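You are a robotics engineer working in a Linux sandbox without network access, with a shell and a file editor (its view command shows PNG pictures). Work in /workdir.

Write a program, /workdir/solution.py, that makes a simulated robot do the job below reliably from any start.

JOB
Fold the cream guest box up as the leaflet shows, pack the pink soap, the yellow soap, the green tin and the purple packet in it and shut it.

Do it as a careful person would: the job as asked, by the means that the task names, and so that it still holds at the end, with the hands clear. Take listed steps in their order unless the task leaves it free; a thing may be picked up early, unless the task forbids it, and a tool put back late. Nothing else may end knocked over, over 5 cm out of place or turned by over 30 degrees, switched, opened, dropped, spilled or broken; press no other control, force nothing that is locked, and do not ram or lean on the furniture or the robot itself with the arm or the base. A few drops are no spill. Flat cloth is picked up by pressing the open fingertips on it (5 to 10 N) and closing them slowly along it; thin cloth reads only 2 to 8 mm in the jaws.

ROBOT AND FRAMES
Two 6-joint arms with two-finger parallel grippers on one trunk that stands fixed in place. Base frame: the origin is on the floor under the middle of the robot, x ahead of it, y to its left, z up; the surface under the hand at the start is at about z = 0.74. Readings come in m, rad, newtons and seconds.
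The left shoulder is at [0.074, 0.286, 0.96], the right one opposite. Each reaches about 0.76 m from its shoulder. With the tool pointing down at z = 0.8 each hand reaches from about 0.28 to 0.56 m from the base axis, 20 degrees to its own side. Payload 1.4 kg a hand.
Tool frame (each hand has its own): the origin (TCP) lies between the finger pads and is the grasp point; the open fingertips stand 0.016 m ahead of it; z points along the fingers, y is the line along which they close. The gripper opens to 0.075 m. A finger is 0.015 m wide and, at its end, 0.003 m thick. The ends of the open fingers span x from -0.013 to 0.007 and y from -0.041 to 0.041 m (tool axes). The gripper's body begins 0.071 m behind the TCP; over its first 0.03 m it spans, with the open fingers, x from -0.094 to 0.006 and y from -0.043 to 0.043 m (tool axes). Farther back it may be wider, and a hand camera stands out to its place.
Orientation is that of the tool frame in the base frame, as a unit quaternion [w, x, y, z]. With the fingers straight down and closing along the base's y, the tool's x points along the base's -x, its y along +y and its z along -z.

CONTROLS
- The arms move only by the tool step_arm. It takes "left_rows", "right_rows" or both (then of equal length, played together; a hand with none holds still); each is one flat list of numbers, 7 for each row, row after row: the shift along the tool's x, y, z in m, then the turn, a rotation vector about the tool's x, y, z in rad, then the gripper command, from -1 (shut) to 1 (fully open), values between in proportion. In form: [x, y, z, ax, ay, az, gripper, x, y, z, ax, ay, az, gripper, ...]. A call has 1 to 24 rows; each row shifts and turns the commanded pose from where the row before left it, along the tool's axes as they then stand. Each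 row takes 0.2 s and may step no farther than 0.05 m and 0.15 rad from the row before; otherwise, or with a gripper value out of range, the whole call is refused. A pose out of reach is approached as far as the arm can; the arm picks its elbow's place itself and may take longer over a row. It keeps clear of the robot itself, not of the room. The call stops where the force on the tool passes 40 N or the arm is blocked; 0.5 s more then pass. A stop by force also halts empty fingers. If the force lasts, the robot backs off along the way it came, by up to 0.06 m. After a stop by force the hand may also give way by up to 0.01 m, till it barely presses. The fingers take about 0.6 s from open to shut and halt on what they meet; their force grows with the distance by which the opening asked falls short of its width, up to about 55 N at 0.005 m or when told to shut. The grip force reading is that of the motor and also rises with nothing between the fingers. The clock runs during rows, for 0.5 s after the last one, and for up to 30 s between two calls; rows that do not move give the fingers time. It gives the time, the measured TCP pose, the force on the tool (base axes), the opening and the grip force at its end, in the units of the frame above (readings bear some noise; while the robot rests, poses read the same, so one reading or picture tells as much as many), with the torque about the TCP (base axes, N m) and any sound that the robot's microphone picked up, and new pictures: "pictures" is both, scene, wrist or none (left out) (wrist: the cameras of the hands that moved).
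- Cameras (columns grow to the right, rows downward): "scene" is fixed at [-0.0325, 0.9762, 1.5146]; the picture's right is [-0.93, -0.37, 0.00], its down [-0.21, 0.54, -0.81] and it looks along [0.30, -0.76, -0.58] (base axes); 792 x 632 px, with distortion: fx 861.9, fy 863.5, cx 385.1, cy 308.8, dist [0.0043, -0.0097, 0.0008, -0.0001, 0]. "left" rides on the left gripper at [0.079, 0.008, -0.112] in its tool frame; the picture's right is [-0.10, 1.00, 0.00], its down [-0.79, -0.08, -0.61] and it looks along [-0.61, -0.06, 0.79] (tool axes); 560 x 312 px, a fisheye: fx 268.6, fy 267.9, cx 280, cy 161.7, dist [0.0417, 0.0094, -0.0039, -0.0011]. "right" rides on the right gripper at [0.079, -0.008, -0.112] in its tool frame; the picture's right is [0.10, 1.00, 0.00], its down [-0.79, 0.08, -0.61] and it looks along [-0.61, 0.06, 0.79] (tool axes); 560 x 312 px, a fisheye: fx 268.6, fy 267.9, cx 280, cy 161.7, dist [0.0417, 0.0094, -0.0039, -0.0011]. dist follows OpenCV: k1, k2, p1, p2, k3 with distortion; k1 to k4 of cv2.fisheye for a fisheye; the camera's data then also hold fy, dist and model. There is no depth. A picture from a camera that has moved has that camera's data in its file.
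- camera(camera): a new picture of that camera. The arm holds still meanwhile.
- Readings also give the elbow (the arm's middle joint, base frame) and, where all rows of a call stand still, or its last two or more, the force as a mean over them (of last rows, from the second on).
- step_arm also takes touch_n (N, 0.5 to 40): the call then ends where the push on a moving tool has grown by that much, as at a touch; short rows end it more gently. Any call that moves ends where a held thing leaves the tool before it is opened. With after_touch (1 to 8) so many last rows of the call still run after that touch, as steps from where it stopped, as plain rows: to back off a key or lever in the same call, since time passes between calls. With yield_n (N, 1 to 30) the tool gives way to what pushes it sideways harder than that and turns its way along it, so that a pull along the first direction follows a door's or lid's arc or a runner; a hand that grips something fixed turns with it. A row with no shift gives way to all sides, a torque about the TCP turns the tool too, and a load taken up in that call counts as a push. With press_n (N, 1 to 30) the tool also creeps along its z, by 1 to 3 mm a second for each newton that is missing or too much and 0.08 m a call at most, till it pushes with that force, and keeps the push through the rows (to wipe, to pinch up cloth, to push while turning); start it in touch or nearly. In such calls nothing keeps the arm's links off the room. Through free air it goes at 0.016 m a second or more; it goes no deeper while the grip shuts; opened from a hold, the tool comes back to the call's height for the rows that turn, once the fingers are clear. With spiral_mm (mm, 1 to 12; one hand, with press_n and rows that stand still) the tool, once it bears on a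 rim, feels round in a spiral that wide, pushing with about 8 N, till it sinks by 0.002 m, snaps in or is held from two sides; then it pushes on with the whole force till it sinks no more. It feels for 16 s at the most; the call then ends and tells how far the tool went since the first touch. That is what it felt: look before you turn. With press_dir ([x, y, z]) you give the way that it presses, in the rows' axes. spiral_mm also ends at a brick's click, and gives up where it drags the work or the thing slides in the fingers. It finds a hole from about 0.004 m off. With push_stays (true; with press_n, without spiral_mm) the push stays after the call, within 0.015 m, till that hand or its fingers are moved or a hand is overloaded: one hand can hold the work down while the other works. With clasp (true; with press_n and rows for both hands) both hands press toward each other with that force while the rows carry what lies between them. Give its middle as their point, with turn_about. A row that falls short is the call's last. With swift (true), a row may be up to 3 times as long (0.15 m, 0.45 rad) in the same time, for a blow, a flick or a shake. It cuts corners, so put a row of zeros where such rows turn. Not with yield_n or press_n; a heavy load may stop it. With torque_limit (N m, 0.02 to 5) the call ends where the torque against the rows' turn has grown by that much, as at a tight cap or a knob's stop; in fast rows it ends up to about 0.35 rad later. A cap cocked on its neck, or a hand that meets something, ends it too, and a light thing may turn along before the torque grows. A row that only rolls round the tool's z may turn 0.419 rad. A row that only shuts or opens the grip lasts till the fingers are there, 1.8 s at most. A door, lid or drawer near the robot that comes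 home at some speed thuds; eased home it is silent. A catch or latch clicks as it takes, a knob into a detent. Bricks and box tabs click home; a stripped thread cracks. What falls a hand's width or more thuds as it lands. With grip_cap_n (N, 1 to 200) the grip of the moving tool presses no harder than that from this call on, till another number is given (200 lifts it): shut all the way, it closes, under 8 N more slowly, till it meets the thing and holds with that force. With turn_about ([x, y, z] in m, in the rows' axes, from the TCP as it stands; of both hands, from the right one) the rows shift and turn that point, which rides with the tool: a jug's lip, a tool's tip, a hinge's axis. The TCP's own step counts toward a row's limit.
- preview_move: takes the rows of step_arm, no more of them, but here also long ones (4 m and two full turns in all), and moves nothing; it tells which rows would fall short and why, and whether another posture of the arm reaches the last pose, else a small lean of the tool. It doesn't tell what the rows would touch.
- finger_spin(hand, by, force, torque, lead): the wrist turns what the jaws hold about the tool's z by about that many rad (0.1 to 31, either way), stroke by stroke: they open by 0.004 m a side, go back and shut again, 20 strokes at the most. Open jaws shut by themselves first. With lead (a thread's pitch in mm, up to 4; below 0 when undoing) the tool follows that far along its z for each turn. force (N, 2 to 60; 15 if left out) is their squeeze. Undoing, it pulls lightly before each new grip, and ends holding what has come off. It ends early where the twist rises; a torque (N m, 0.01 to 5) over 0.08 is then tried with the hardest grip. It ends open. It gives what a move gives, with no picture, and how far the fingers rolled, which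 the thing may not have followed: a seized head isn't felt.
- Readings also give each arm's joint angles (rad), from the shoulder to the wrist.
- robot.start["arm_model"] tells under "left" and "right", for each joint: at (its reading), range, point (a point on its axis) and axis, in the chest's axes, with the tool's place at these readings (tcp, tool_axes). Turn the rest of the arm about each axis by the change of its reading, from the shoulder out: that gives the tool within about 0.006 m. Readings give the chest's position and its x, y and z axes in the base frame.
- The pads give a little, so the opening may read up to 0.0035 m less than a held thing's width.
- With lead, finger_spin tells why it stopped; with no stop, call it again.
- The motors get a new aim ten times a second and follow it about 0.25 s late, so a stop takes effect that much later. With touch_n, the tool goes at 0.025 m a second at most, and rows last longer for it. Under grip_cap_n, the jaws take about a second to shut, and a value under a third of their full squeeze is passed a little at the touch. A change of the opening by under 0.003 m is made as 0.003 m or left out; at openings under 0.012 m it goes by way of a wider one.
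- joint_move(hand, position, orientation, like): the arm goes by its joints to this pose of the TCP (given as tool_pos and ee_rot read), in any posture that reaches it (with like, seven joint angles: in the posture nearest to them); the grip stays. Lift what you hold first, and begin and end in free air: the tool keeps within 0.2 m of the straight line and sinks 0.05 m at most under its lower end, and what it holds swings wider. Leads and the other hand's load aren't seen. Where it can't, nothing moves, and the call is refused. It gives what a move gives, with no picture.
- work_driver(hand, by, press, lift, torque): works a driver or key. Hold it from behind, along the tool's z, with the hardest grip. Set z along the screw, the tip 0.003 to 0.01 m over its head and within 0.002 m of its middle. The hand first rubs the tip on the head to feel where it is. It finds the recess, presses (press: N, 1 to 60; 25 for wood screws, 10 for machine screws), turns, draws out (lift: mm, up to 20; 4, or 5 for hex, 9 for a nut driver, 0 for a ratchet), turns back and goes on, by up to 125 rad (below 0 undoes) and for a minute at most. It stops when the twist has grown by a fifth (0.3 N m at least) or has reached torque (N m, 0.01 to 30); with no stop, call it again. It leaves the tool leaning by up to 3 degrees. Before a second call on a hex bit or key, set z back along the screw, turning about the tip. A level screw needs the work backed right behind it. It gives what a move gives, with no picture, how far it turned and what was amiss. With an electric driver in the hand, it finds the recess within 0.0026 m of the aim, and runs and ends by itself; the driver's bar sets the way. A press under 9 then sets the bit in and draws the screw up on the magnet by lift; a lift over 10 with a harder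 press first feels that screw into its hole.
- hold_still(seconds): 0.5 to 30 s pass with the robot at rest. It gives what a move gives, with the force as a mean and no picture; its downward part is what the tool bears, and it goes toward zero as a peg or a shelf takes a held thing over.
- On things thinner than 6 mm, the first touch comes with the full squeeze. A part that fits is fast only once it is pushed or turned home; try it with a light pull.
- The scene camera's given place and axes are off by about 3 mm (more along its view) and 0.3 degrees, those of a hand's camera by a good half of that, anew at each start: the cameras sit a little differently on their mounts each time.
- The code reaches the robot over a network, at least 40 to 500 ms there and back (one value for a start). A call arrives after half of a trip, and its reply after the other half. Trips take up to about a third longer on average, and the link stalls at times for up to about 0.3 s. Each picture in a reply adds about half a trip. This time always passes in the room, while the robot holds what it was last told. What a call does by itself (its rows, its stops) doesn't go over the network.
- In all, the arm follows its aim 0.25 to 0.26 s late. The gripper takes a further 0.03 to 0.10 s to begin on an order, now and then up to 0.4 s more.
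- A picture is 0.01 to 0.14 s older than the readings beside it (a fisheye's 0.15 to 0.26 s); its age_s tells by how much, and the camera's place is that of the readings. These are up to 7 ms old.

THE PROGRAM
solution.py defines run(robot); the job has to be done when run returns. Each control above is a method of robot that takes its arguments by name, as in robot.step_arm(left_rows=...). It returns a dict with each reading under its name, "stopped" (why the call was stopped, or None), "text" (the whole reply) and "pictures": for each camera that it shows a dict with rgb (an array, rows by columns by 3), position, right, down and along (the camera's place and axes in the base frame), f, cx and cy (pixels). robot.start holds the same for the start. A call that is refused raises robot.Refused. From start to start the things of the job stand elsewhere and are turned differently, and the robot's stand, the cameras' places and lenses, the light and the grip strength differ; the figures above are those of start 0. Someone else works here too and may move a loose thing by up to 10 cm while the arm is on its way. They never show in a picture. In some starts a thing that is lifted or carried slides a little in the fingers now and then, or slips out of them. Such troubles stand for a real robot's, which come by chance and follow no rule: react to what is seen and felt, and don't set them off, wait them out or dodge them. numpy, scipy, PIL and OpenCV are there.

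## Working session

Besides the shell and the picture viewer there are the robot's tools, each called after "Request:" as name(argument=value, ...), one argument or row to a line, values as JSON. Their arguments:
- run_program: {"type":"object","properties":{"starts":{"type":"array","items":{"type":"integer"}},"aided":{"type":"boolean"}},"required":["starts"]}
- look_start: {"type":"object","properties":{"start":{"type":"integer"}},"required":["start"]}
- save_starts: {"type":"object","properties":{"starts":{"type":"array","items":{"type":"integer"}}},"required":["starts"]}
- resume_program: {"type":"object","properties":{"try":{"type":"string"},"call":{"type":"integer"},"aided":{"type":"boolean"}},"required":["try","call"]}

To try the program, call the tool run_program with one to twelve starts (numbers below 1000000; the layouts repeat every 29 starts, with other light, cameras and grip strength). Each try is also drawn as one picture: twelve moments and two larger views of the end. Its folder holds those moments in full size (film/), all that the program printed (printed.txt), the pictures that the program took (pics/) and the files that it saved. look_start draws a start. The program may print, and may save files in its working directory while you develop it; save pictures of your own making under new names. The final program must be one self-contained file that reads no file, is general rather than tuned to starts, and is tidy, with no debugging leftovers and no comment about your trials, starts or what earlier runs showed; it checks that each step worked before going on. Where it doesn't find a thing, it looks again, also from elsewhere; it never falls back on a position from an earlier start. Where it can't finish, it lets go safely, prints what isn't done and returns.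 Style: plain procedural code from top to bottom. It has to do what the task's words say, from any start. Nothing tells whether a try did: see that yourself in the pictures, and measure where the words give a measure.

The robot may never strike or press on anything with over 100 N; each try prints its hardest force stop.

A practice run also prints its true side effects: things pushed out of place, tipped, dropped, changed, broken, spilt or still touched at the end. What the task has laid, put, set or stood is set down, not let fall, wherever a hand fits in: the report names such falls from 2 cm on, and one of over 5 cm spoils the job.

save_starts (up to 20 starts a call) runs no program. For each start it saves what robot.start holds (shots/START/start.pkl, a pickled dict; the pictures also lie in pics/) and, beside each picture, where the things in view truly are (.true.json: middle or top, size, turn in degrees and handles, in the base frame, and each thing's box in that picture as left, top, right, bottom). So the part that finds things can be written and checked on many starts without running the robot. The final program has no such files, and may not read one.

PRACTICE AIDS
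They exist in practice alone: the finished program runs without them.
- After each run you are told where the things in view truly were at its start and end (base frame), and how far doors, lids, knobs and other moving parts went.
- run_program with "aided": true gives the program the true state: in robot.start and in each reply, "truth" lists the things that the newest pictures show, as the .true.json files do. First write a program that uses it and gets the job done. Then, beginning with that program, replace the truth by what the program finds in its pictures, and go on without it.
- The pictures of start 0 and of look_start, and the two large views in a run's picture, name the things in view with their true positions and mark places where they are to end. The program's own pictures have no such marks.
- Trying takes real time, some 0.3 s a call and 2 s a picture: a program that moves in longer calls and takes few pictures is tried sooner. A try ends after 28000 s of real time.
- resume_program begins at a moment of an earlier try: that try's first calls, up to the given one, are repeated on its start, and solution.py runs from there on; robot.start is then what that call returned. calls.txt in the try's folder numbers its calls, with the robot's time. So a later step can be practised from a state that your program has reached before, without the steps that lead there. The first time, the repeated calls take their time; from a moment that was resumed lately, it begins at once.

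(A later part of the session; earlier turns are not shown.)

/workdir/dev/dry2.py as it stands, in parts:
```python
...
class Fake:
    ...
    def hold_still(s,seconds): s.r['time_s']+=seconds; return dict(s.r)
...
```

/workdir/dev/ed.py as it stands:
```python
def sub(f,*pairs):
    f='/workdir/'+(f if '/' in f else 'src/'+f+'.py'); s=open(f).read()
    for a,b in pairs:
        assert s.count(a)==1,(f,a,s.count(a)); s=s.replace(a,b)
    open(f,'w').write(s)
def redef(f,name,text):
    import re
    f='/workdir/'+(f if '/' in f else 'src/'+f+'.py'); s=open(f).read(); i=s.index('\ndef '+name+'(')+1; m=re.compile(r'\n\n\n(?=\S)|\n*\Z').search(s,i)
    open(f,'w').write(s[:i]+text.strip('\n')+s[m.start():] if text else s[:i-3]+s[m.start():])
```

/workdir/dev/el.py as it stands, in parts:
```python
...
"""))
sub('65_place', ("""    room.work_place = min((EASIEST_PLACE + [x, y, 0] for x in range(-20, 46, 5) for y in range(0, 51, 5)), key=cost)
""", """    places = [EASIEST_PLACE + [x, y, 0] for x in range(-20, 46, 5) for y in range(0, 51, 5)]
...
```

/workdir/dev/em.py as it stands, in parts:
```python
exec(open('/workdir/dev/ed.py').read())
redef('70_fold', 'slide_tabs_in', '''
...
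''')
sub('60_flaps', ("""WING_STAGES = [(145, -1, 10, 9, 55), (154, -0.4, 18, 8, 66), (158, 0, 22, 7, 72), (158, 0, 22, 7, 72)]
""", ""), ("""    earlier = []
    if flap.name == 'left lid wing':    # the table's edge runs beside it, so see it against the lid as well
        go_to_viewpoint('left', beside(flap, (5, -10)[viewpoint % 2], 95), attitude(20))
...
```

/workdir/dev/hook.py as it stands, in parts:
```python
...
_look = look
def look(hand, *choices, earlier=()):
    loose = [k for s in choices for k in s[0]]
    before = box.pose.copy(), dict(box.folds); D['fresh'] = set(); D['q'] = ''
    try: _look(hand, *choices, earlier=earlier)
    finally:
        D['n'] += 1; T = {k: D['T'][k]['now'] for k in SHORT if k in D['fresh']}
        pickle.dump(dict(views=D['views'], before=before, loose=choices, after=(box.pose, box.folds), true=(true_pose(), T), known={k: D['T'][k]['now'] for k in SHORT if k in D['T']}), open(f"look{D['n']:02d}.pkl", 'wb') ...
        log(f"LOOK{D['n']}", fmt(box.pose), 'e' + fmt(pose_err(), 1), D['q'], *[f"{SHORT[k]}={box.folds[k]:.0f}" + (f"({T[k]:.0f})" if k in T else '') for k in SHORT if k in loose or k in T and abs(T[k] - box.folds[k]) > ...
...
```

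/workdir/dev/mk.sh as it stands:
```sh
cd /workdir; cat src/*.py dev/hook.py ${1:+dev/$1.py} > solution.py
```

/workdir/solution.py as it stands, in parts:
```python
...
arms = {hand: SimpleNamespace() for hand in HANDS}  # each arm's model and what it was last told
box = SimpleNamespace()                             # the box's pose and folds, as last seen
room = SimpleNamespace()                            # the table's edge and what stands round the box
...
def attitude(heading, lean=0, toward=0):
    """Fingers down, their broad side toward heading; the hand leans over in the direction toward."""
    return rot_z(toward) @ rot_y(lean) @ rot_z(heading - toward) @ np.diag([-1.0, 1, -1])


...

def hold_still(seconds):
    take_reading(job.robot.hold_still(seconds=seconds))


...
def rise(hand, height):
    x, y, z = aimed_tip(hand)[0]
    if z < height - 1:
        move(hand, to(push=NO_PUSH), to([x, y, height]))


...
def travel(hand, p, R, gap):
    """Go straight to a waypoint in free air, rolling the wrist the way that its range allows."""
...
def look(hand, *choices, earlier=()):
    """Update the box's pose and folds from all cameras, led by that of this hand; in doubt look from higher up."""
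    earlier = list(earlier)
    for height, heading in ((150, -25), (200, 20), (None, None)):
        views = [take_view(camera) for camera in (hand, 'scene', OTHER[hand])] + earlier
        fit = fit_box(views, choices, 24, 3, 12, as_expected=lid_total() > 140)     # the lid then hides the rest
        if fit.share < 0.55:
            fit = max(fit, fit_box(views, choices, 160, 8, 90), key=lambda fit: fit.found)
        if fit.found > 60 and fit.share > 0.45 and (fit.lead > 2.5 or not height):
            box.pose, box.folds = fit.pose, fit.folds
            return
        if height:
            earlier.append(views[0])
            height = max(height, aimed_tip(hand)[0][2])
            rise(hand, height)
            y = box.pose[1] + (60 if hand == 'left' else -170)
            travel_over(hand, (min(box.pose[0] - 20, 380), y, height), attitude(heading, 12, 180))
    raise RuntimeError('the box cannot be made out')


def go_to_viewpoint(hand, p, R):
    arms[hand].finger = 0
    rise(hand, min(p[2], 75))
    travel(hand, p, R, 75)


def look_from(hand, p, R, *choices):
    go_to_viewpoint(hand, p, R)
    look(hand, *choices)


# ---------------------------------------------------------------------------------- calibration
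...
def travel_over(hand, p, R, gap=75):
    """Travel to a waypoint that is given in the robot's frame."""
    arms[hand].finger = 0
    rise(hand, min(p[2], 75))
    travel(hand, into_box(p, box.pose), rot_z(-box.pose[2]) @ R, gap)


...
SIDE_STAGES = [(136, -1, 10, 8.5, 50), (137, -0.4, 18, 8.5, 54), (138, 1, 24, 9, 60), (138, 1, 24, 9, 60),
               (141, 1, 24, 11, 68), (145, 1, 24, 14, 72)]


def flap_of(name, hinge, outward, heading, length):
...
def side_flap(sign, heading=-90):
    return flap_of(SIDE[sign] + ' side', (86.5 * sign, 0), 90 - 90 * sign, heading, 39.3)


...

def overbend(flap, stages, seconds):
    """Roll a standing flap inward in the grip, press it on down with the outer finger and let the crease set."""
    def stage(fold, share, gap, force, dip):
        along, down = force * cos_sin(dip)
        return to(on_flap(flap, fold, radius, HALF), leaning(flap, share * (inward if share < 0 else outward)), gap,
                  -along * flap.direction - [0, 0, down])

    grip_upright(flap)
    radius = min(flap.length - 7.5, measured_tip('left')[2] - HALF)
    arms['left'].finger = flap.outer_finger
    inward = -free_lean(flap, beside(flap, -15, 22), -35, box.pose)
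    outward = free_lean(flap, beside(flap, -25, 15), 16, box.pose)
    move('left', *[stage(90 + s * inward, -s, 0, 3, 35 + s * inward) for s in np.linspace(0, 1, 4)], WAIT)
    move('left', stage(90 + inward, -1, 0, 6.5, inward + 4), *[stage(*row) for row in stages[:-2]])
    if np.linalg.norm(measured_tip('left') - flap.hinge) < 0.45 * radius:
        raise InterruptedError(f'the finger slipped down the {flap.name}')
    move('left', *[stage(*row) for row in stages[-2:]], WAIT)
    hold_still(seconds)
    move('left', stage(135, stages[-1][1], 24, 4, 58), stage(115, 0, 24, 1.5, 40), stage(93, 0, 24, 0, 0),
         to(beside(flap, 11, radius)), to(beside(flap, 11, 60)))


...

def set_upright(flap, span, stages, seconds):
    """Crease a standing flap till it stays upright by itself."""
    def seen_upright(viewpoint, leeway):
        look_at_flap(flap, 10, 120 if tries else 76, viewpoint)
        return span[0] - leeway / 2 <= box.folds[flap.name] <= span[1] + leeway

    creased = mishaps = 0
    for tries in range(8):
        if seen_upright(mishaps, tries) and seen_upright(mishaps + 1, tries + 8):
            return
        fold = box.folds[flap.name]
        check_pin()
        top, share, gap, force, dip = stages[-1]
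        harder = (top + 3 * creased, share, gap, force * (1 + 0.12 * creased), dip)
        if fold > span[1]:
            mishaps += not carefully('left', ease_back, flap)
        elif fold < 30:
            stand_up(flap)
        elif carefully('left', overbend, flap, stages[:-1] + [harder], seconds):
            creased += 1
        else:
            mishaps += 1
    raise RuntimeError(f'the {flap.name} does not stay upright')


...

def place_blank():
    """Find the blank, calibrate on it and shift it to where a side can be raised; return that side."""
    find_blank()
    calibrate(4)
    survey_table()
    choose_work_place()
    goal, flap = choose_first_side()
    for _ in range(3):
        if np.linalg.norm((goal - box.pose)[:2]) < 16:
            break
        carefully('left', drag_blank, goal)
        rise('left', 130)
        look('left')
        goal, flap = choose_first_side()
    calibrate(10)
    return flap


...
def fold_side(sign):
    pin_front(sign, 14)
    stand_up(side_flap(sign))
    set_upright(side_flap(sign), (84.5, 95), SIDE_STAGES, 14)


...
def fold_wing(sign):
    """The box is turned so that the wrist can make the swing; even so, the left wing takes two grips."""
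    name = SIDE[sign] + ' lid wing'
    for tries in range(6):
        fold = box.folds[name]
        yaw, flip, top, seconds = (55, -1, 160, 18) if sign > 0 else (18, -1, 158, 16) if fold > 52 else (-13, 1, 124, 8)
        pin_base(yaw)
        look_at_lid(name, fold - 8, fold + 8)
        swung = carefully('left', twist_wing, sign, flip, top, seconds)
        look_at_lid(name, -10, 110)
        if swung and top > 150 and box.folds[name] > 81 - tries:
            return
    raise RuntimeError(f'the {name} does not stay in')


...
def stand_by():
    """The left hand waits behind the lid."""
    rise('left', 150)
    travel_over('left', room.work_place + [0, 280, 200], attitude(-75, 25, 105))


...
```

```bash
cd /workdir && cat src/80_pack.py src/85_shut.py
```

```text
# ---------------------------------------------------------------------------------- packing

# A thing's tint has about this hue (degrees) and at least this depth, on its top and on a skirt of its side.
# Each thing has its own spot in the box.
THINGS = {'pink soap': SimpleNamespace(hue=4, leeway=23, depth=0.13, size=(43, 43), skirt=21, spot=(-43, 29)),
          'yellow soap': SimpleNamespace(hue=86, leeway=13, depth=0.3, size=(43, 43), skirt=21, spot=(-25, -23)),
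          'green tin': SimpleNamespace(hue=153, leeway=47, depth=0.16, size=(42, 42), skirt=7, spot=(15, 29)),
          'purple packet': SimpleNamespace(hue=-46, leeway=33, depth=0.13, size=(50, 34), skirt=21, spot=(44, -21))}
THING_TOP = 25
GRIP_HEIGHT = 10        # of the fingertips, which are then 5 above the foot of a thing on the tray
CARRY_HEIGHT = 49       # clear of the other things
CROSSING_HEIGHT = 62    # clear of the front wall
FINE_CELLS = np.array([[(x, y, THING_TOP) for y in range(-440, 360, 2)] for x in range(160, 700, 2)])


def tints(plan, seen):
    """Each cell's colour as a complex number (red over green, yellow over blue); the grey table's is zero."""
    red, green, blue = np.moveaxis(np.log(plan + 12), -1, 0)
    tint = red - green + 1j * ((red + green) / 2 - blue)
    lit = np.r_[tint[seen & (plan.max(-1) < 240) & (plan.min(-1) > 50)], 0]
    grey = lit[np.argsort(lit.real + 2 * lit.imag)[len(lit) // 6]]       # card and wood are warmer
    for width in (0.12, 0.08, 0.06):
        grey = np.average(lit, weights=np.exp(-abs((lit - grey) / width) ** 4) + 1e-12)
    return (tint - grey * np.clip((255 - plan.min(-1)) / 70, 0, 1)) * seen


def likeness(tint, thing):
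    """How surely (0 to 1) each cell has the colour of this thing."""
    off_hue = wrapped(np.degrees(np.angle(tint)) - thing.hue) / thing.leeway
    return np.float32(np.exp(-off_hue ** 4) * np.clip(2 * abs(tint) / thing.depth - 1, 0, 1))


def edge_directions(picture, floor):
    """The edges of a picture as complex numbers with twice their angle, and of size 1 where they are clear."""
    down, right = np.gradient(picture, axis=(0, 1))
    doubled = ((down + 1j * right) ** 2).sum(-1)
    return doubled / (cv2.dilate(abs(doubled), np.ones((3, 3))) + floor)


def templates(size, yaw):
    """A thing seen from above: its colour along its rim, round a label, but not outside; and its outline."""
    x, y = np.einsum('ji,jkl->ikl', rot_z(yaw)[:2, :2], np.mgrid[-42:43:2, -42:43:2])
    if size[0] == size[1]:
        outside = np.hypot(x, y) - size[0] / 2
    else:
        outside = np.maximum(abs(x) - size[0] / 2, abs(y) - size[1] / 2)
    rim, line, around = (np.clip(width - abs(outside - place) / 2, 0, 1)
                         for place, width in ((-3.5, 2), (-0.5, 1), (6, 2.5)))
    return rim / rim.sum() - around / around.sum(), line / line.sum() * edge_directions(outside[..., None], 1e-6)


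def plan_of(view):
    """The picture as a map of the level of the things' tops, and which of its cells are seen."""
    pixels = project(view, FINE_CELLS).astype(np.float32)
    plan = cv2.remap(cv2.GaussianBlur(view['rgb'], (0, 0), 0.7), pixels, None, cv2.INTER_LINEAR)
    return np.float32(plan), ~view['hidden'][pixel_index(view, pixels)]


def find_in_view(view, name):
    """Where a thing lies in the robot's frame and how it is turned, or None."""
    plan, seen = plan_of(view)
    tint, edges, size = tints(plan, seen), edge_directions(plan, 150) * seen, THINGS[name].size
    colours = {other: likeness(tint, thing) for other, thing in THINGS.items()}
    or_glare = np.maximum(colours[name], np.clip((plan.min(-1) - 200) / 50, 0, 0.8))
    yaws, scores = range(0, 1 if size[0] == size[1] else 180, 5), []
    for yaw in yaws:
        face, outline = templates(size, yaw)
        shape = cv2.filter2D(edges.real, -1, outline.real) + cv2.filter2D(edges.imag, -1, outline.imag)
        in_glare = cv2.filter2D(or_glare, -1, face) * np.clip(4 * shape - 1, 0, 1)
        scores.append(shape + np.maximum(cv2.filter2D(colours[name], -1, face), in_glare))
    own_share = cv2.blur(1.3 * colours[name] - 0.3 * sum(colours.values()), (31, 31))
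    scores = np.array(scores) * np.clip(own_share / 0.02, 0, 1)        # in glare only the sides have colour
    if name in room.things and in_box(room.things[name]):       # where it was set down, a fainter sign will do
        scores *= 1 + 0.5 * (np.linalg.norm(FINE_CELLS - room.things[name], axis=-1) < 14)
    turn, *cell = np.unravel_index(scores.argmax(), scores.shape)
    if scores.max() < 0.6:
        return None
    near = np.linalg.norm(FINE_CELLS - FINE_CELLS[tuple(cell)], axis=-1) < 12
    weights = np.maximum(scores[turn][near] - 0.8 * scores.max(), 0)
    return weights @ FINE_CELLS[near] / weights.sum(), yaws[turn]


def view_from_above(place):
    """A picture from the right hand, with its camera about over a place in the robot's frame."""
    away = (place - arms['right'].chain['points'][0]) * [1, 1, 0]
    bearing = np.degrees(np.arctan2(away[1], away[0]))
    for beyond in sorted(range(-200, 90, 15), key=abs):
        p = place * [1, 1, 0] + beyond * unit(away) + [0, 0, 125]
        if can_hold('right', p, attitude(bearing), np.zeros(3)):
            travel_over('right', p, attitude(bearing))
            break
    return take_view('right')


def searching_views(name):
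    """Pictures of where a thing was last seen, then of all the table."""
    if name in room.things:
        yield view_from_above(room.things[name])
    yield take_view('scene')
    for x, y in ((300, -200), (420, -140), box.pose[:2], (260, -260), (460, -200), (540, -80), (220, -320),
                 (300, -140), (580, -140), (400, 200)):
        yield view_from_above(np.array([x, y, 0]))


def find_thing(name):
    """Look for a thing and measure it from above."""
    for view in searching_views(name):
        found = find_in_view(view, name)
        if found and not (view['fisheye'] and unit(view['p'] - found[0])[2] > 0.92):
            found = find_in_view(view_from_above(found[0]), name)
        if found:
            room.things[name] = found[0]
            return found
    raise RuntimeError(f'the {name} was not found')


def colour_patches(view, thing):
    """Which cells have a thing's colour or are, as its label is, enclosed by it."""
    kernel = cv2.getStructuringElement(cv2.MORPH_ELLIPSE, (15, 15))
    return cv2.morphologyEx(likeness(tints(*plan_of(view)), thing), cv2.MORPH_CLOSE, kernel)


def expected_patch(view, thing, place, facing):
    """The coloured cells of a round thing on its rim, whose top faces this way (None: it lies flat)."""
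    def slab(*depths):
        points = [np.r_[thing.size[0] / 2 * cos_sin(turn), -depth] for turn in range(0, 360, 15) for depth in depths]
        if facing is not None:
            points = np.add(points, [0, 0, 10.5]) @ (rot_z(facing) @ rot_y(90)).T
        rays = place + points - view['p']
        x, y, _ = (view['p'] + rays * (THING_TOP - view['p'][2]) / rays[:, 2:] - place).T / 2 + 22.5
        return cv2.fillConvexPoly(np.zeros((45, 45), np.float32), cv2.convexHull(np.int32(np.c_[y, x])), 1)

    if facing is None:
        return slab(0, thing.skirt)
    if (view['p'] - place)[:2] @ cos_sin(facing) > 0:
        return slab(0, thing.skirt) - 0.5 * slab(0)     # an upright face is dim
    return slab(0, thing.skirt) * (1 - slab(thing.skirt, 21) * (0.5 if thing.skirt == 21 else 1))


def match_stance(views, thing, place):
    """How well a round thing's best stance near a place fits the views, where it is and which way it faces."""
    stances = [None, *range(0, 360, 10)]
    fits = np.zeros((len(stances), *FINE_CELLS.shape[:2]))
    for view in views:
        patches = colour_patches(view, thing)
        area = cv2.boxFilter(patches ** 2, -1, (37, 37), normalize=False) + 10
        for number, facing in enumerate(stances):
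            expected = expected_patch(view, thing, place, facing)
            fit = cv2.filter2D(patches, -1, expected) / np.sqrt(area * (expected ** 2).sum())
            fits[number] += cv2.dilate(fit, np.ones((3, 3))) / len(views)
    fits *= np.linalg.norm(FINE_CELLS - place, axis=-1) < 35
    number, *cell = np.unravel_index(fits.argmax(), fits.shape)
    return fits.max(), FINE_CELLS[tuple(cell)], stances[number]


def find_stance(name):
    """Look at a round thing from three sides: where it is, and which way its top faces if it stands on its rim."""
    thing, tried = THINGS[name], np.zeros(FINE_CELLS.shape[:2], bool)
    for view in searching_views(name):
        patches = colour_patches(view, thing)
        spots = (cv2.GaussianBlur(patches, (0, 0), 6) - cv2.GaussianBlur(patches, (0, 0), 18)) * ~tried
        if spots.max() > 0.12:
            place = FINE_CELLS[np.unravel_index(spots.argmax(), spots.shape)]
            tried |= np.linalg.norm(FINE_CELLS - place, axis=-1) < 30
            views = [view_from_above(place + shift) for shift in ((0, -60, 0), (-70, 0, 0), (0, 60, 0))]
            fit, place, facing = match_stance(views, thing, place)
            if fit > 0.62:
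                room.things[name] = place
                return place, facing
    return None, None


def in_box(place):
    x, y, _ = into_box(place, box.pose)
    return abs(x) < 80 and abs(y) < 58


def packing_attitude(heading):
    """The right hand reaches into the box only if it leans, so it picks things up with the same lean."""
    return attitude(heading, 25, heading + 180)


def choose_grip(name, place, yaw):
    """The heading with which to take a thing, and the thing's width between the fingers."""
    length, width = THINGS[name].size
    turns = range(0, 360, 10 if length == width else 90)
    grips = [(wrapped(yaw + turn), length if turn % 180 else width) for turn in turns]
    wanted = box.pose[2] + (90 if in_box(place) else 60)
    for heading, across in sorted(grips, key=lambda grip: abs(wrapped(grip[0] - wanted))):
        R = packing_attitude(heading)
        if all(can_hold('right', np.r_[place[:2], z], R, np.zeros(3)) for z in (GRIP_HEIGHT, 70)):
            return heading, across
    raise RuntimeError(f'the {name} is out of reach')


def check_held(name):
    if not 16 < read_gap('right') < 58:
        raise InterruptedError(f'the {name} is not between the fingers')


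def pick_up(name, place, yaw):
    heading, width = choose_grip(name, place, yaw)
    travel_over('right', np.r_[place[:2], 65], packing_attitude(heading), width + (12 if in_box(place) else 22))
    again = find_in_view(take_view('right'), name)
    if again and np.linalg.norm(again[0] - place) > 16:
        raise InterruptedError(f'the {name} has been moved')
    x, y, _ = into_box(place, box.pose)
    move('right', to((x, y, THING_TOP + 10)), WAIT, speed=15)
    catch_up('right', 2)
    move('right', to(np.r_[aimed_tip('right')[0][:2], GRIP_HEIGHT]), WAIT, speed=5, touch_n=14)
    arms['right'].squeeze = True
    move('right', to(gap=width), *[WAIT] * 6, grip_cap_n=7)
    check_held(name)


def set_down(name, height):
    move('right', to(np.r_[aimed_tip('right')[0][:2], height]), WAIT, WAIT, speed=7)
    check_held(name)
    arms['right'].squeeze = False
    move('right', to(gap=read_gap('right') + 10), WAIT, WAIT, WAIT, grip_cap_n=200)
    p, R = aimed_tip('right')
    move('right', to(p + [0, 0, 38] - 20 * R[:, 2]), speed=12)


def carry(x, y, R):
    """Take the held thing to a place; it is kept low, and lifted only to cross the front wall."""
    def outside(place):
        return place[1] < -115

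    start = aimed_tip('right')[0][:2]
    move('right', to(np.r_[start, CARRY_HEIGHT if outside(start) else CROSSING_HEIGHT]), speed=15)
    way = [to((x, -120, CARRY_HEIGHT), R), to((x, -110, CROSSING_HEIGHT))] if outside(start) else []
    move('right', *way, to((x, y, CROSSING_HEIGHT), R), to((x, y, CARRY_HEIGHT + 4)), WAIT, speed=22, turn=6)


def box_is_in_place():
    try:
        look('right')
    except RuntimeError:
        return False
    return off_place() < 40


def put_in_box(name):
    """Set the held thing down on its spot in the box; if the box is gone, put it back."""
    x, y = THINGS[name].spot
    picked_at, gap = arms['right'].q, arms['right'].gap
    carry(x, y, packing_attitude(90))
    check_held(name)
    if not box_is_in_place():
        p, R = tip_at('right', picked_at, gap)
        carry(*p[:2], R)
        set_down(name, p[2] - 2)
        raise InterruptedError('the box has been moved')
    move('right', to((x, y, CARRY_HEIGHT + 4), packing_attitude(90)), to((x, y, 36)), WAIT, speed=12)
    catch_up('right', 1.5)
    check_held(name)
    room.things[name] = from_box((x, y, THING_TOP), box.pose)
    set_down(name, CARD + 4)


def pack(name, place, yaw):
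    pick_up(name, place, yaw)
    try:
        put_in_box(name)
    except InterruptedError:
        if arms['right'].squeeze and read_gap('right') > 16:    # it is still held: lower it before it is let go
            move('right', to(np.r_[aimed_tip('right')[0][:2], CARD + 4]), speed=5, touch_n=14)
        raise


def lay_flat(name):
    """A round thing that has slipped may stand on its rim: tip it over onto its back with both fingertips."""
    for _ in range(3):
        place, facing = find_stance(name)
        if facing is None:
            return
        way = [np.r_[place[:2] + off * cos_sin(facing), z] for off, z in ((38, 70), (38, 32), (26, 32), (-22, 43))]
        for turn in (180, 0, 160, 200, 20, -20, 90, -90):
            R = packing_attitude(facing + turn)
            if all(can_hold('right', p, R, np.zeros(3)) for p in way):
                travel_over('right', way[0], R, 10)
                move('right', *map(to, into_box(way[1:], box.pose)), WAIT, speed=5, touch_n=14)
                rise('right', 75)
                break


def stand_by():
    """The left hand waits behind the lid."""
    rise('left', 150)
    travel_over('left', room.work_place + [0, 280, 200], attitude(-75, 25, 105))


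def draw_box_nearer():
    """The right hand, which still pins the base, pulls the box to where it reaches all of the inside."""
    x, y, _ = room.folding_place
    room.work_place = np.array([np.clip(room.near_edge + 92, min(x, 370), x), y - 70, 0])
    stand_by()
    if arms['right'].pinning:
        drag('right', room.work_place)
    look_from('right', (0, -20, 90), packing_attitude(90))


def pack_thing(name):
    for _ in range(6):
        if off_place() > 30:
            bring_to_work_place(20)
            stand_by()
        if carefully('right', pack, name, *find_thing(name)):
            if in_box(find_thing(name)[0]):
                return
        elif THINGS[name].size[0] == THINGS[name].size[1]:
            carefully('right', lay_flat, name)
    if not in_box(find_thing(name)[0]):
        raise RuntimeError(f'the {name} could not be packed')


# ---------------------------------------------------------------------------------- shutting

TUCK_TOTAL = 155    # of back wall and lid: the flap's edge then hangs just over the front wall
LOWERED_LID = {'back wall': 90.0, 'lid': 68.5, 'lid flap': 54.0}
SHUT_LID = {'back wall': 87.0, 'lid': 96.0, 'lid flap': 84.0}
RELEASED_LID = {'back wall': 52.0, 'lid': 50.0, 'lid flap': 50.0}


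def pushing_lid(wall, total, force, extra=NO_PUSH):
    """The left fingertip on the lid's back, or the finger against its top edge while it leans back."""
    p = on_lid(wall, total, 65, -HALF)
    p[1] = max(p[1], on_lid(wall, total, 124.5)[1]) + 1
    return to(p, attitude(0, min(25, 27 - 0.6 * (total - TUCK_TOTAL)), 90), 74, lid_push(total, force) + extra)


def lower_lid():
    """Push the lid over from behind, while the right hand backs the box up at its front wall."""
    def pushed(total):
        share = min(1, (total - start) / 45)
        force = share if total - lid < 90 else 2.6
        return pushing_lid(min(90, total - lid - 4 * share), total, force, (0, 0, -0.3 * force))

    lid, start = box.folds['lid'], min(lid_total(), 130)
    arms['right'].finger = 0
    rise('right', 75)
    travel('right', (0, -95, 60), from_front(38), 0)
    move('right', to((0, -78, 32)), WAIT, to((0, -69, 32)), WAIT, speed=10)
    arms['left'].finger = -LID_FLAP.outer_finger
    first = pushed(start)
    top = on_lid(start - lid, start, 150)[2] + 20
    rise('left', top)
    travel('left', (0, first['p'][1] + 50, top), first['R'], 74)
    move('left', to(first['p'] + [0, 40, 0]))
    move('left', first, speed=12)
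    way = [pushed(total) for total in np.linspace(start, 137, 11)[1:]]
    backing = [to(push=-point['push'] * [0, 1, 0]) for point in way]
    move_together({'left': way + [WAIT], 'right': backing + [WAIT]}, speed=10)
    move_together({'left': [pushing_lid(90, TUCK_TOTAL, 2.6), WAIT], 'right': [to(push=(0, 1, 0)), WAIT]}, speed=6)
    if measured_tip('left')[2] > 79:
        raise InterruptedError('a wing does not go in')
    box.folds.update(LOWERED_LID)
    move('right', to(push=NO_PUSH), to((0, -125, 45)))


def tuck_flap():
    """Bend the springy flap in with the right fingertips, and lower it behind the front wall with the lid."""
    def bending(total, fold, force, off=0):
        along, out = (np.r_[0, cos_sin(total + fold - turn)] for turn in (0, 90))
        p = on_lid(wall, total, 123.1) + 22 * along + (HALF + off) * out
        return to(p + [0, -2, -0.6], from_front(17, 8), 0, (0, force, 0))

    def together(sink, total, fold, force):
        backing = pushing_lid(90, TUCK_TOTAL + sink, 2.6, (0, -0.75 * force, -0.1 * force))
        move_together({'left': [backing, WAIT], 'right': [bending(total, fold, force), WAIT]}, speed=5)
        if measured_tip('right')[1] > -36:
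            raise InterruptedError('the fingers slid off the lid flap')

    look_from('right', *FRONT_VIEW, lid_states((85, 91), (54, 84)), any_fold('lid flap', 20, 100))
    move('left', pushing_lid(90, TUCK_TOTAL, 2.6), WAIT, speed=6)
    wall, start, fold = np.clip(box.folds['back wall'], 86, 91), lid_total(), box.folds['lid flap']
    if not 150 < start < 166:
        raise InterruptedError('the lid is not where its flap can be tucked in')
    travel('right', bending(start, fold, 0, 35)['p'], from_front(17, 8), 0)
    move('right', bending(start, fold, 0, 8), WAIT, speed=15)
    move('right', bending(start, fold, 0), WAIT, speed=4)
    together(0, (start + 165) / 2, (fold + 104) / 2, 2)
    for force in (4.5, 5.5, 6):
        for sink, total in ((0, 164), (7, 167), (13, 171)):
            together(sink, total, 104, force)
        together(20, 171, 104, force / 2)
        if measured_tip('left')[2] < 53.5 and measured_tip('right')[2] < 50:
            break
    else:
        raise InterruptedError('the lid flap does not go in')
    move_together({'left': [pushing_lid(90, TUCK_TOTAL + 20, 2.6), WAIT],
                   'right': [to(push=NO_PUSH), to(aimed_tip('right')[0] + [0, -7, 20]), to((0, -95, 70))]}, speed=10)


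def reach_onto_lid():
    arms['left'].finger = -LID_FLAP.outer_finger
    touching = pushing_lid(90, min(lid_total(), 170), 0)
    rise('left', 110)
    travel('left', touching['p'] + [0, 0, 40], touching['R'], 74)
    move('left', touching, speed=8)


def press_lid_home():
    move('left', pushing_lid(90, 183, 7), WAIT, speed=5)
    if measured_tip('left')[2] > 44:
        raise InterruptedError('the lid does not go down')
    hold_still(15)
    box.folds.update(SHUT_LID)


def release_lid():
    move_together({'left': [to(push=NO_PUSH)], 'right': [to(push=NO_PUSH), to((0, -110, 70))]}, speed=12)
    move('left', to((0, max(135, measured_tip('left')[1]), 160)), speed=15)
    hold_still(4)


def shut_lid():
    states = [{**state, 'lid flap': flap} for state in lid_states((42, 63), (14, 70)) + lid_states((82, 90), (60, 99))
              for flap, totals in ((50.0, (0, 170)), (87.0, (163, 190))) if totals[0] < sum(state.values()) < totals[1]]
    for _ in range(3):
        if off_place() > 70:
            bring_to_work_place(30)
        try:
            if lid_total() > 162 and box.folds['lid flap'] > 72:    # the flap is behind the front wall
                reach_onto_lid()
            else:
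                lower_lid()
                tuck_flap()
            press_lid_home()
            pressed_home = True
        except (InterruptedError, RuntimeError) as reason:
            print(f'shutting was stopped: {reason}')
            box.folds.update(RELEASED_LID)
            pressed_home = False
        release_lid()
        look_from('right', *FRONT_VIEW, states)
        if pressed_home and lid_total() > 174:
            return
    raise RuntimeError('the lid does not stay shut')
```

```bash
cd /workdir && export OMP_NUM_THREADS=1 OPENBLAS_NUM_THREADS=1 && python3 - <<'E'
exec(open('dev/ed.py').read())
sub('40_box',("def look(hand, *choices, earlier=()):","def look(hand, *choices):"),("    earlier = list(earlier)\n","    earlier = []\n"),
("""def go_to_viewpoint(hand, p, R):
    arms[hand].finger = 0
    rise(hand, min(p[2], 75))
    travel(hand, p, R, 75)


def look_from(hand, p, R, *choices):
    go_to_viewpoint(hand, p, R)
""","""def look_from(hand, p, R, *choices):
    arms[hand].finger = 0
    rise(hand, min(p[2], 75))
    travel(hand, p, R, 75)
"""))
sub('dev/hook.py',("def look(hand, *choices, earlier=()):","def look(hand, *choices):"),("_look(hand, *choices, earlier=earlier)","_look(hand, *choices)"))
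sub('60_flaps',("def overbend(flap, stages, seconds):","def overbend(flap, stages):"),("    hold_still(seconds)\n","    hold_still(14)\n"),
("def set_upright(flap, span, stages, seconds):","def set_upright(flap):"),
("return span[0] - leeway / 2 <= box.folds[flap.name] <= span[1] + leeway","return UPRIGHT[0] - leeway / 2 <= box.folds[flap.name] <= UPRIGHT[1] + leeway"),
("top, share, gap, force, dip = stages[-1]","top, share, gap, force, dip = SIDE_STAGES[-1]"),
("if fold > span[1]:","if fold > UPRIGHT[1]:"),
("overbend, flap, stages[:-1] + [harder], seconds)","overbend, flap, SIDE_STAGES[:-1] + [harder])"),
("(141, 1, 24, 11, 68), (145, 1, 24, 14, 72)]\n","(141, 1, 24, 11, 68), (145, 1, 24, 14, 72)]\nUPRIGHT = 84.5, 95\n"))
sub('70_fold',("set_upright(side_flap(sign), (84.5, 95), SIDE_STAGES, 14)","set_upright(side_flap(sign))"),
("""        yaw, flip, top, seconds = (55, -1, 160, 18) if sign > 0 else (18, -1, 158, 16) if fold > 52 else (-13, 1, 124, 8)
""","""        if sign > 0:
            yaw, flip, top, seconds = 55, -1, 160, 18
        elif fold > 52:
            yaw, flip, top, seconds = 18, -1, 158, 16
        else:
            yaw, flip, top, seconds = -13, 1, 124, 8
"""))
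sb='''def stand_by():
    """The left hand waits behind the lid."""
    rise('left', 150)
    travel_over('left', room.work_place + [0, 280, 200], attitude(-75, 25, 105))


'''
sub('80_pack',(sb,''))
sub('65_place',("def place_blank():",sb+"def place_blank():"))
E
cat src/*.py > solution.py; python3 dev/lint.py; awk 'length>120{print FILENAME": "FNR}' src/*.py; cat dev/lint.py; sh dev/mk.sh; python3 dev/dry2.py 1003 2>&1 | tail -5
```

```text
lines 2336 long []
unused set()
suspect []
import ast, builtins, re, sys
s = open('/workdir/solution.py').read(); t = ast.parse(s)
print('lines', s.count('\n'), 'long', [i + 1 for i, l in enumerate(s.split('\n')) if len(l) > 120 or l != l.rstrip()])
top = set()
for n in t.body:
    if isinstance(n, ast.FunctionDef): top.add(n.name)
    elif isinstance(n, (ast.Import, ast.ImportFrom)): top |= {a.asname or a.name for a in n.names}
    elif isinstance(n, ast.Assign): top |= {x.id for g in n.targets for x in ast.walk(g) if isinstance(x, ast.Name)}
loads = {x.id for x in ast.walk(t) if isinstance(x, ast.Name) and isinstance(x.ctx, ast.Load)}
print('unused', top - loads - {'run'})
for n in t.body:
    if isinstance(n, ast.FunctionDef):
        own = {x.id for x in ast.walk(n) if isinstance(x, ast.Name) and isinstance(x.ctx, ast.Store)} | {x.arg for x in ast.walk(n) if isinstance(x, ast.arg)} | {x.name for x in ast.walk(n) if isinstance(x, (ast.FunctionDef, ast.ExceptHandler)) and x is not n and x.name}
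        used = {x.id for x in ast.walk(n) if isinstance(x, ast.Name) and isinstance(x.ctx, ast.Load)}
        if used - own - top - set(dir(builtins)): print('undefined', n.name, used - own - top - set(dir(builtins)))
        if own - used - {'_'}: print('unused local', n.name, own - used - {'_'})
print('suspect', re.findall(r'truth|pickle|open\(|runs/|trial|debug', s))
39 PLAN 329,206,-15 -> 329,206,-15 right side -90 work 370,145,0
1252 PRINT the box is folded, packed and shut
cal 10 10 looks 49 RS:20.25/36 RS:8.75/10 LS:11.25/36 LS:9.375/10
   rise<unpin<free_hands lid 16
   together<tuck_flap<tuck_flap apart 15
```

```bash
cd /workdir && cat src/10_arms.py src/50_cal.py
```

```text
"""Fold the cream guest box from its flat blank, pack the four things in it and shut it.

Lengths are in mm, angles in degrees (joint angles in rad) and forces in N. Heights count from the
table top. The box frame has its origin in the middle of the box's base, with the front wall toward
-y. A fold reads 0 when flat and 90 when the box is shut.
"""
from types import SimpleNamespace

import cv2
import numpy as np
from scipy.ndimage import map_coordinates, minimum_filter1d
from scipy.spatial.transform import Rotation

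HANDS = ('left', 'right')
OTHER = {'left': 'right', 'right': 'left'}
TABLE = np.array([0, 0, 740.0])

job = SimpleNamespace()                             # the robot and its latest reading
arms = {hand: SimpleNamespace() for hand in HANDS}  # each arm's model and what it was last told
box = SimpleNamespace()                             # the box's pose and folds, as last seen
room = SimpleNamespace()                            # the table's edge and what stands round the box


# ---------------------------------------------------------------------------------- rotations

def cos_sin(angle):
    return np.array([np.cos(np.radians(angle)), np.sin(np.radians(angle))])


def rotation(vector):
    return cv2.Rodrigues(np.array(vector, float))[0]


def rotation_vector(matrix):
    return Rotation.from_matrix(matrix).as_rotvec()


def rot_x(angle):
    return rotation([np.radians(angle), 0, 0])


def rot_y(angle):
    return rotation([0, np.radians(angle), 0])


def rot_z(angle):
    return rotation([0, 0, np.radians(angle)])


def wrapped(angle):
    return (angle + 180) % 360 - 180


def unit(vectors):
    return vectors / (np.linalg.norm(vectors, axis=-1, keepdims=True) + 1e-9)


def attitude(heading, lean=0, toward=0):
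    """Fingers down, their broad side toward heading; the hand leans over in the direction toward."""
    return rot_z(toward) @ rot_y(lean) @ rot_z(heading - toward) @ np.diag([-1.0, 1, -1])


# ---------------------------------------------------------------------------------- the arms

JOINTS = [0, 1, 3, 4, 5, 6]
MID_POSTURE = np.array([0, 0.5, 1.3, 1.0, 1.57, 0])
LINK_WEIGHT = 9.81 * np.array([1.47, 0.98, 0.47, 0.4, 0.7])
STIFFNESS = np.array([80, 80, 80, 10, 10, 10]) * 1e3    # of the motors, N mm / rad
FLEX = np.array([0, 0.74, 0.74, 5, 5, 0]) / 1e6         # between motor and link, rad / N mm
PLAY = np.array([1.5, 0.6, 0.5, 0.3, 0, 0]) / 1e3       # half the backlash
LAG = np.array([2.2, 6.5, 5, 3.5, 4, 4.5]) / 1e3        # how far friction holds a motor back


def nominal_chain(start, hand):
    model = start['arm_model'][hand]
    chest = np.array(start['chest axes']).T
    origin = 1e3 * np.array(start['chest position']) - TABLE
    return dict(at=np.array(model['at'])[JOINTS],
                limits=np.array(model['range'])[JOINTS],
                points=1e3 * np.array(model['point'])[JOINTS] @ chest.T + origin,
                axes=unit(np.array(model['axis'])[JOINTS] @ chest.T),
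                tcp=1e3 * chest @ model['tcp'] + origin,
                R=Rotation.from_matrix(chest @ np.array(model['tool_axes']).T).as_matrix())


def corrected_chain(chain, errors):
    """The chain with six joint offsets, a shift of its foot and a tilt of its foot."""
    tilt = rotation([errors[9], errors[10], 0])
    foot = chain['points'][0]
    return dict(chain, at=chain['at'] - errors[:6], axes=chain['axes'] @ tilt.T, R=tilt @ chain['R'],
                points=(chain['points'] - foot) @ tilt.T + foot + errors[6:9],
                tcp=tilt @ (chain['tcp'] - foot) + foot + errors[6:9])


def forward(chain, q):
    """The tool's place and axes, and each joint's point and axis."""
    R, shift = np.eye(3), np.zeros(3)
    points, axes = np.empty((6, 3)), np.empty((6, 3))
    for i, angle in enumerate(q - chain['at']):
        points[i] = R @ chain['points'][i] + shift
        axes[i] = R @ chain['axes'][i]
        R = R @ rotation(chain['axes'][i] * angle)
        shift = points[i] - R @ chain['points'][i]
    return R @ chain['tcp'] + shift, R @ chain['R'], points, axes


def inverse(chain, p, R, q):
    """Joint angles near q for a tool pose, and their least distance from a limit (-9: out of reach)."""
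    for _ in range(60):
        p_now, R_now, points, axes = forward(chain, q)
        error = np.r_[p - p_now, 200 * rotation_vector(R @ R_now.T)]
        if np.linalg.norm(error) < 0.02:
            break
        J = np.vstack([np.cross(axes, p_now - points).T, 200 * axes.T])
        step = np.linalg.solve(J.T @ J + 10 * np.eye(6), J.T @ error)
        q = q + step * min(1, 0.4 / np.abs(step).max())
        q[2] = max(q[2], -0.1)
    margin = np.min([q - chain['limits'][:, 0], chain['limits'][:, 1] - q])
    return q, margin if np.linalg.norm(error) < 1 else -9


def row_of_balls(start, end, radius, count):
    return np.c_[np.linspace(start, end, count), np.full(count, radius)]


def arm_parts(chain, q, gap):
    """The arm as convex groups of balls (x, y, z, radius); the fingers and the palm come first."""
    p, R, points, axes = forward(chain, q)
    sections = ((14, -3, 3), (7, -9, 4), (0, -17, 5.5), (-10, -28, 7.5), (-20, -40, 11.5), (-32, -55, 17),
                (-52, -94, 23))
    hand = [np.vstack([row_of_balls([back + t / 2, side * (gap + t) / 2, z], [6 - t / 2, side * (gap + t) / 2, z],
                                    t / 2, 5) for z, back, t in sections]) for side in (-1, 1)]
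    hand += [np.vstack([row_of_balls([-78, y, -80], [-10, y, -80], 19, 4) for y in (-25, 0, 25)]),
             row_of_balls([-44, 0, -165], [-44, 0, -110], 33, 3),
             row_of_balls([-10, 0, -112], [70, 0, -112], 7, 6),
             np.array([[82, 0, -116, 17]])]
    forearm = unit(points[3] - points[2])
    wrist = p + R @ [-44, 0, -165]
    outward = unit(points[4] - wrist)
    return [np.c_[part[:, :3] @ R.T + p, part[:, 3]] for part in hand] + [
        row_of_balls(points[3] + 35 * outward, wrist + 60 * outward, 36, 3),
        row_of_balls(points[2] + 58 * np.cross(forearm, axes[2]) + 15 * forearm, points[3], 36, 8),
        row_of_balls(0.3 * points[1] + 0.7 * points[2], points[2], 45, 2)]


def shelf_clearance(balls):
    """How far the balls keep from the shelf that carries the arms."""
    beyond = np.maximum(abs(balls[:, :3] - [40, 0, 90]) - [120, 430, 30], 0)
    return (np.linalg.norm(beyond, axis=1) - balls[:, 3]).min()


# ---------------------------------------------------------------------------------- calibration

MIDDLE = np.array([0, 52.0, 0])     # of the flat blank
ASIDE = {'left': (290, 430, 180), 'right': (300, -260, 180)}
# Heading, lean, direction of the lean and distance from the blank.
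CALIBRATION_POSES = {
    'left': [(0, 0, 0, 150), (-90, 20, 180, 120), (0, 30, 90, 110), (90, 20, 0, 120), (105, 0, 0, 80),
             (80, 25, 180, 90), (45, 25, -90, 100), (-45, 0, 0, 70), (-90, 25, 0, 90), (-110, 10, 90, 130)],
    'right': [(0, 25, -100, 140), (-30, 40, -110, 110), (80, 30, -90, 130), (130, 25, -130, 110), (150, 30, -100, 100),
              (90, 45, -120, 90), (60, 10, -120, 100), (15, 45, -85, 80), (0, 20, 180, 90), (-45, 25, -140, 120)]}


def travel_over(hand, p, R, gap=75):
    """Travel to a waypoint that is given in the robot's frame."""
    arms[hand].finger = 0
    rise(hand, min(p[2], 75))
    travel(hand, into_box(p, box.pose), rot_z(-box.pose[2]) @ R, gap)


def step_aside(hand):
    travel_over(hand, ASIDE[hand], attitude(0))


def match_blank(view):
    """Pair points on the flat blank's rim with pixels, though the camera's pose is some degrees off."""
    points, tangents, _ = edges_in_sight(view, box.pose, box.folds)
    wide = widened(view, 5)
    shifts = np.array([(u, v) for u in range(-48, 49, 3) for v in range(-48, 49, 3)])
    best, best_reward = view, -np.inf
    for roll in np.radians(np.arange(-8, 9, 2)):
        pixels, _, layer, _ = edge_pixels(turned(view, [0, 0, roll]), points[::2], tangents[::2])
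        index = pixel_index(view, pixels + shifts[:, None])
        reward = (wide['reward'][(layer, *index)] * ~view['hidden'][index]).sum(1)
        if reward.max() > best_reward:
            u, v = shifts[reward.argmax()] / view['focal']
            best, best_reward = turned(turned(view, [0, 0, roll]), [v, -u, 0]), reward.max()

    def moved(x):
        return dict(turned(best, x[3:]), p=best['p'] + x[:3])

    def misfit(x):
        return ((project(moved(x), points) - pixels) * normals).sum(1)

    x = np.zeros(6)
    for reach in (10, 8, 6, 4, 3, 2.5, 2, 2):
        pixels, normals, clear = nearest_edges(moved(x), points, tangents, reach)
        x = robust_fit(misfit, clear, x, np.zeros(6), np.array([15, 15, 15, 0.1, 0.1, 0.1]), 0.3 * reach)
    good = (abs(misfit(x)) < 1.3) & (clear > 0.1)
    if good.sum() < max(60, 0.55 * (edge_pixels(moved(x), points, tangents)[3] > 0).sum()):
        return None
    camera = {key: value for key, value in moved(x).items() if key not in ('rgb', 'edges', 'hidden')}
    return dict(camera, points=points[good], pixels=pixels[good], normals=normals[good], clear=clear[good])


def fit_arm(hand, sightings):
    """Find the arm's errors from its sightings of the blank, and use them from now on."""
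    def misfit(errors):
        return np.concatenate([((project({**s, **hand_camera(hand, s['q'], errors)}, s['points']) - s['pixels'])
                                * s['normals']).sum(1) for s in sightings])

    arm = arms[hand]
    spread = np.array([0.02, 0.015, 0.015, 0.06, 0.05, 0.05, 15, 15, 5, 0.02, 0.02] + [1.5] * 3 + [0.003] * 3)
    weights = 0.1 * np.concatenate([s['clear'] for s in sightings])
    for tolerance in (50, 3, 1):
        arm.errors = robust_fit(misfit, weights, arm.errors, np.zeros(17), spread, tolerance)
    arm.chain = corrected_chain(arm.nominal, arm.errors)
    return np.median(abs(misfit(arm.errors)))


def find_blank():
    """Search the whole table for the flat blank, with the scene camera or else with the left hand's."""
    for camera, hand_y in (('scene', None), ('scene', 430), ('left', 180), ('left', 60), ('left', 320)):
        if hand_y:
            step_aside('right')
            travel_over('left', (340, hand_y, 240), attitude(0, 12, 180))
        view = take_view(camera)
        box.pose = np.array([450.0, 140, 0])
        box.pose = fit_box([view], (), 220, 10, 180).pose
        if match_blank(view):
            return
    raise RuntimeError('the flat box was not found')


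def calibrate(count):
    """Show the blank to each hand from count poses, and so learn where the hands and cameras truly are."""
    for _ in range(3):
        x, y, _ = from_box(MIDDLE, box.pose)
        good = True
        for hand, spot in (('right', (min(x, 430), min(y - 100, 110), 0)), ('left', (min(x, 440), y, 0))):
            step_aside(OTHER[hand])
            sightings, misfit = [], np.inf
            for heading, lean, toward, distance in CALIBRATION_POSES[hand][:count]:
                R = attitude(heading, lean, toward)
                p = spot - distance * R[:, 2]
                if can_hold(hand, p, R, np.zeros(3)):
                    travel_over(hand, p, R)
                    sighting = match_blank(take_view(hand))
                    if sighting:
                        sightings.append(sighting)
                        misfit = fit_arm(hand, sightings)
            good = good and len(sightings) >= count / 2 and misfit < 1.5
        before = box.pose
        if good:
            look('left')
        if good and np.linalg.norm(box.pose - before) < 3:
            sighting = match_blank(take_view('scene'))
            if sighting:
                room.scene_camera = dict(p=sighting['p'], R=sighting['R'])
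            return
        for hand in HANDS:
            arms[hand].errors, arms[hand].chain = np.zeros(17), arms[hand].nominal
        find_blank()
    raise RuntimeError('the hands could not be calibrated on the flat box')
```

```bash
cd /workdir && cat src/*.py > solution.py && python3 dev/lint.py && cp -r src src_086 && ls runs | sed 's/.*start//' | sort -n | uniq | awk '$1>=225 && $1<1000' | tr '\n' ' '
```

```text
lines 2336 long []
unused set()
suspect []
227 229 
```

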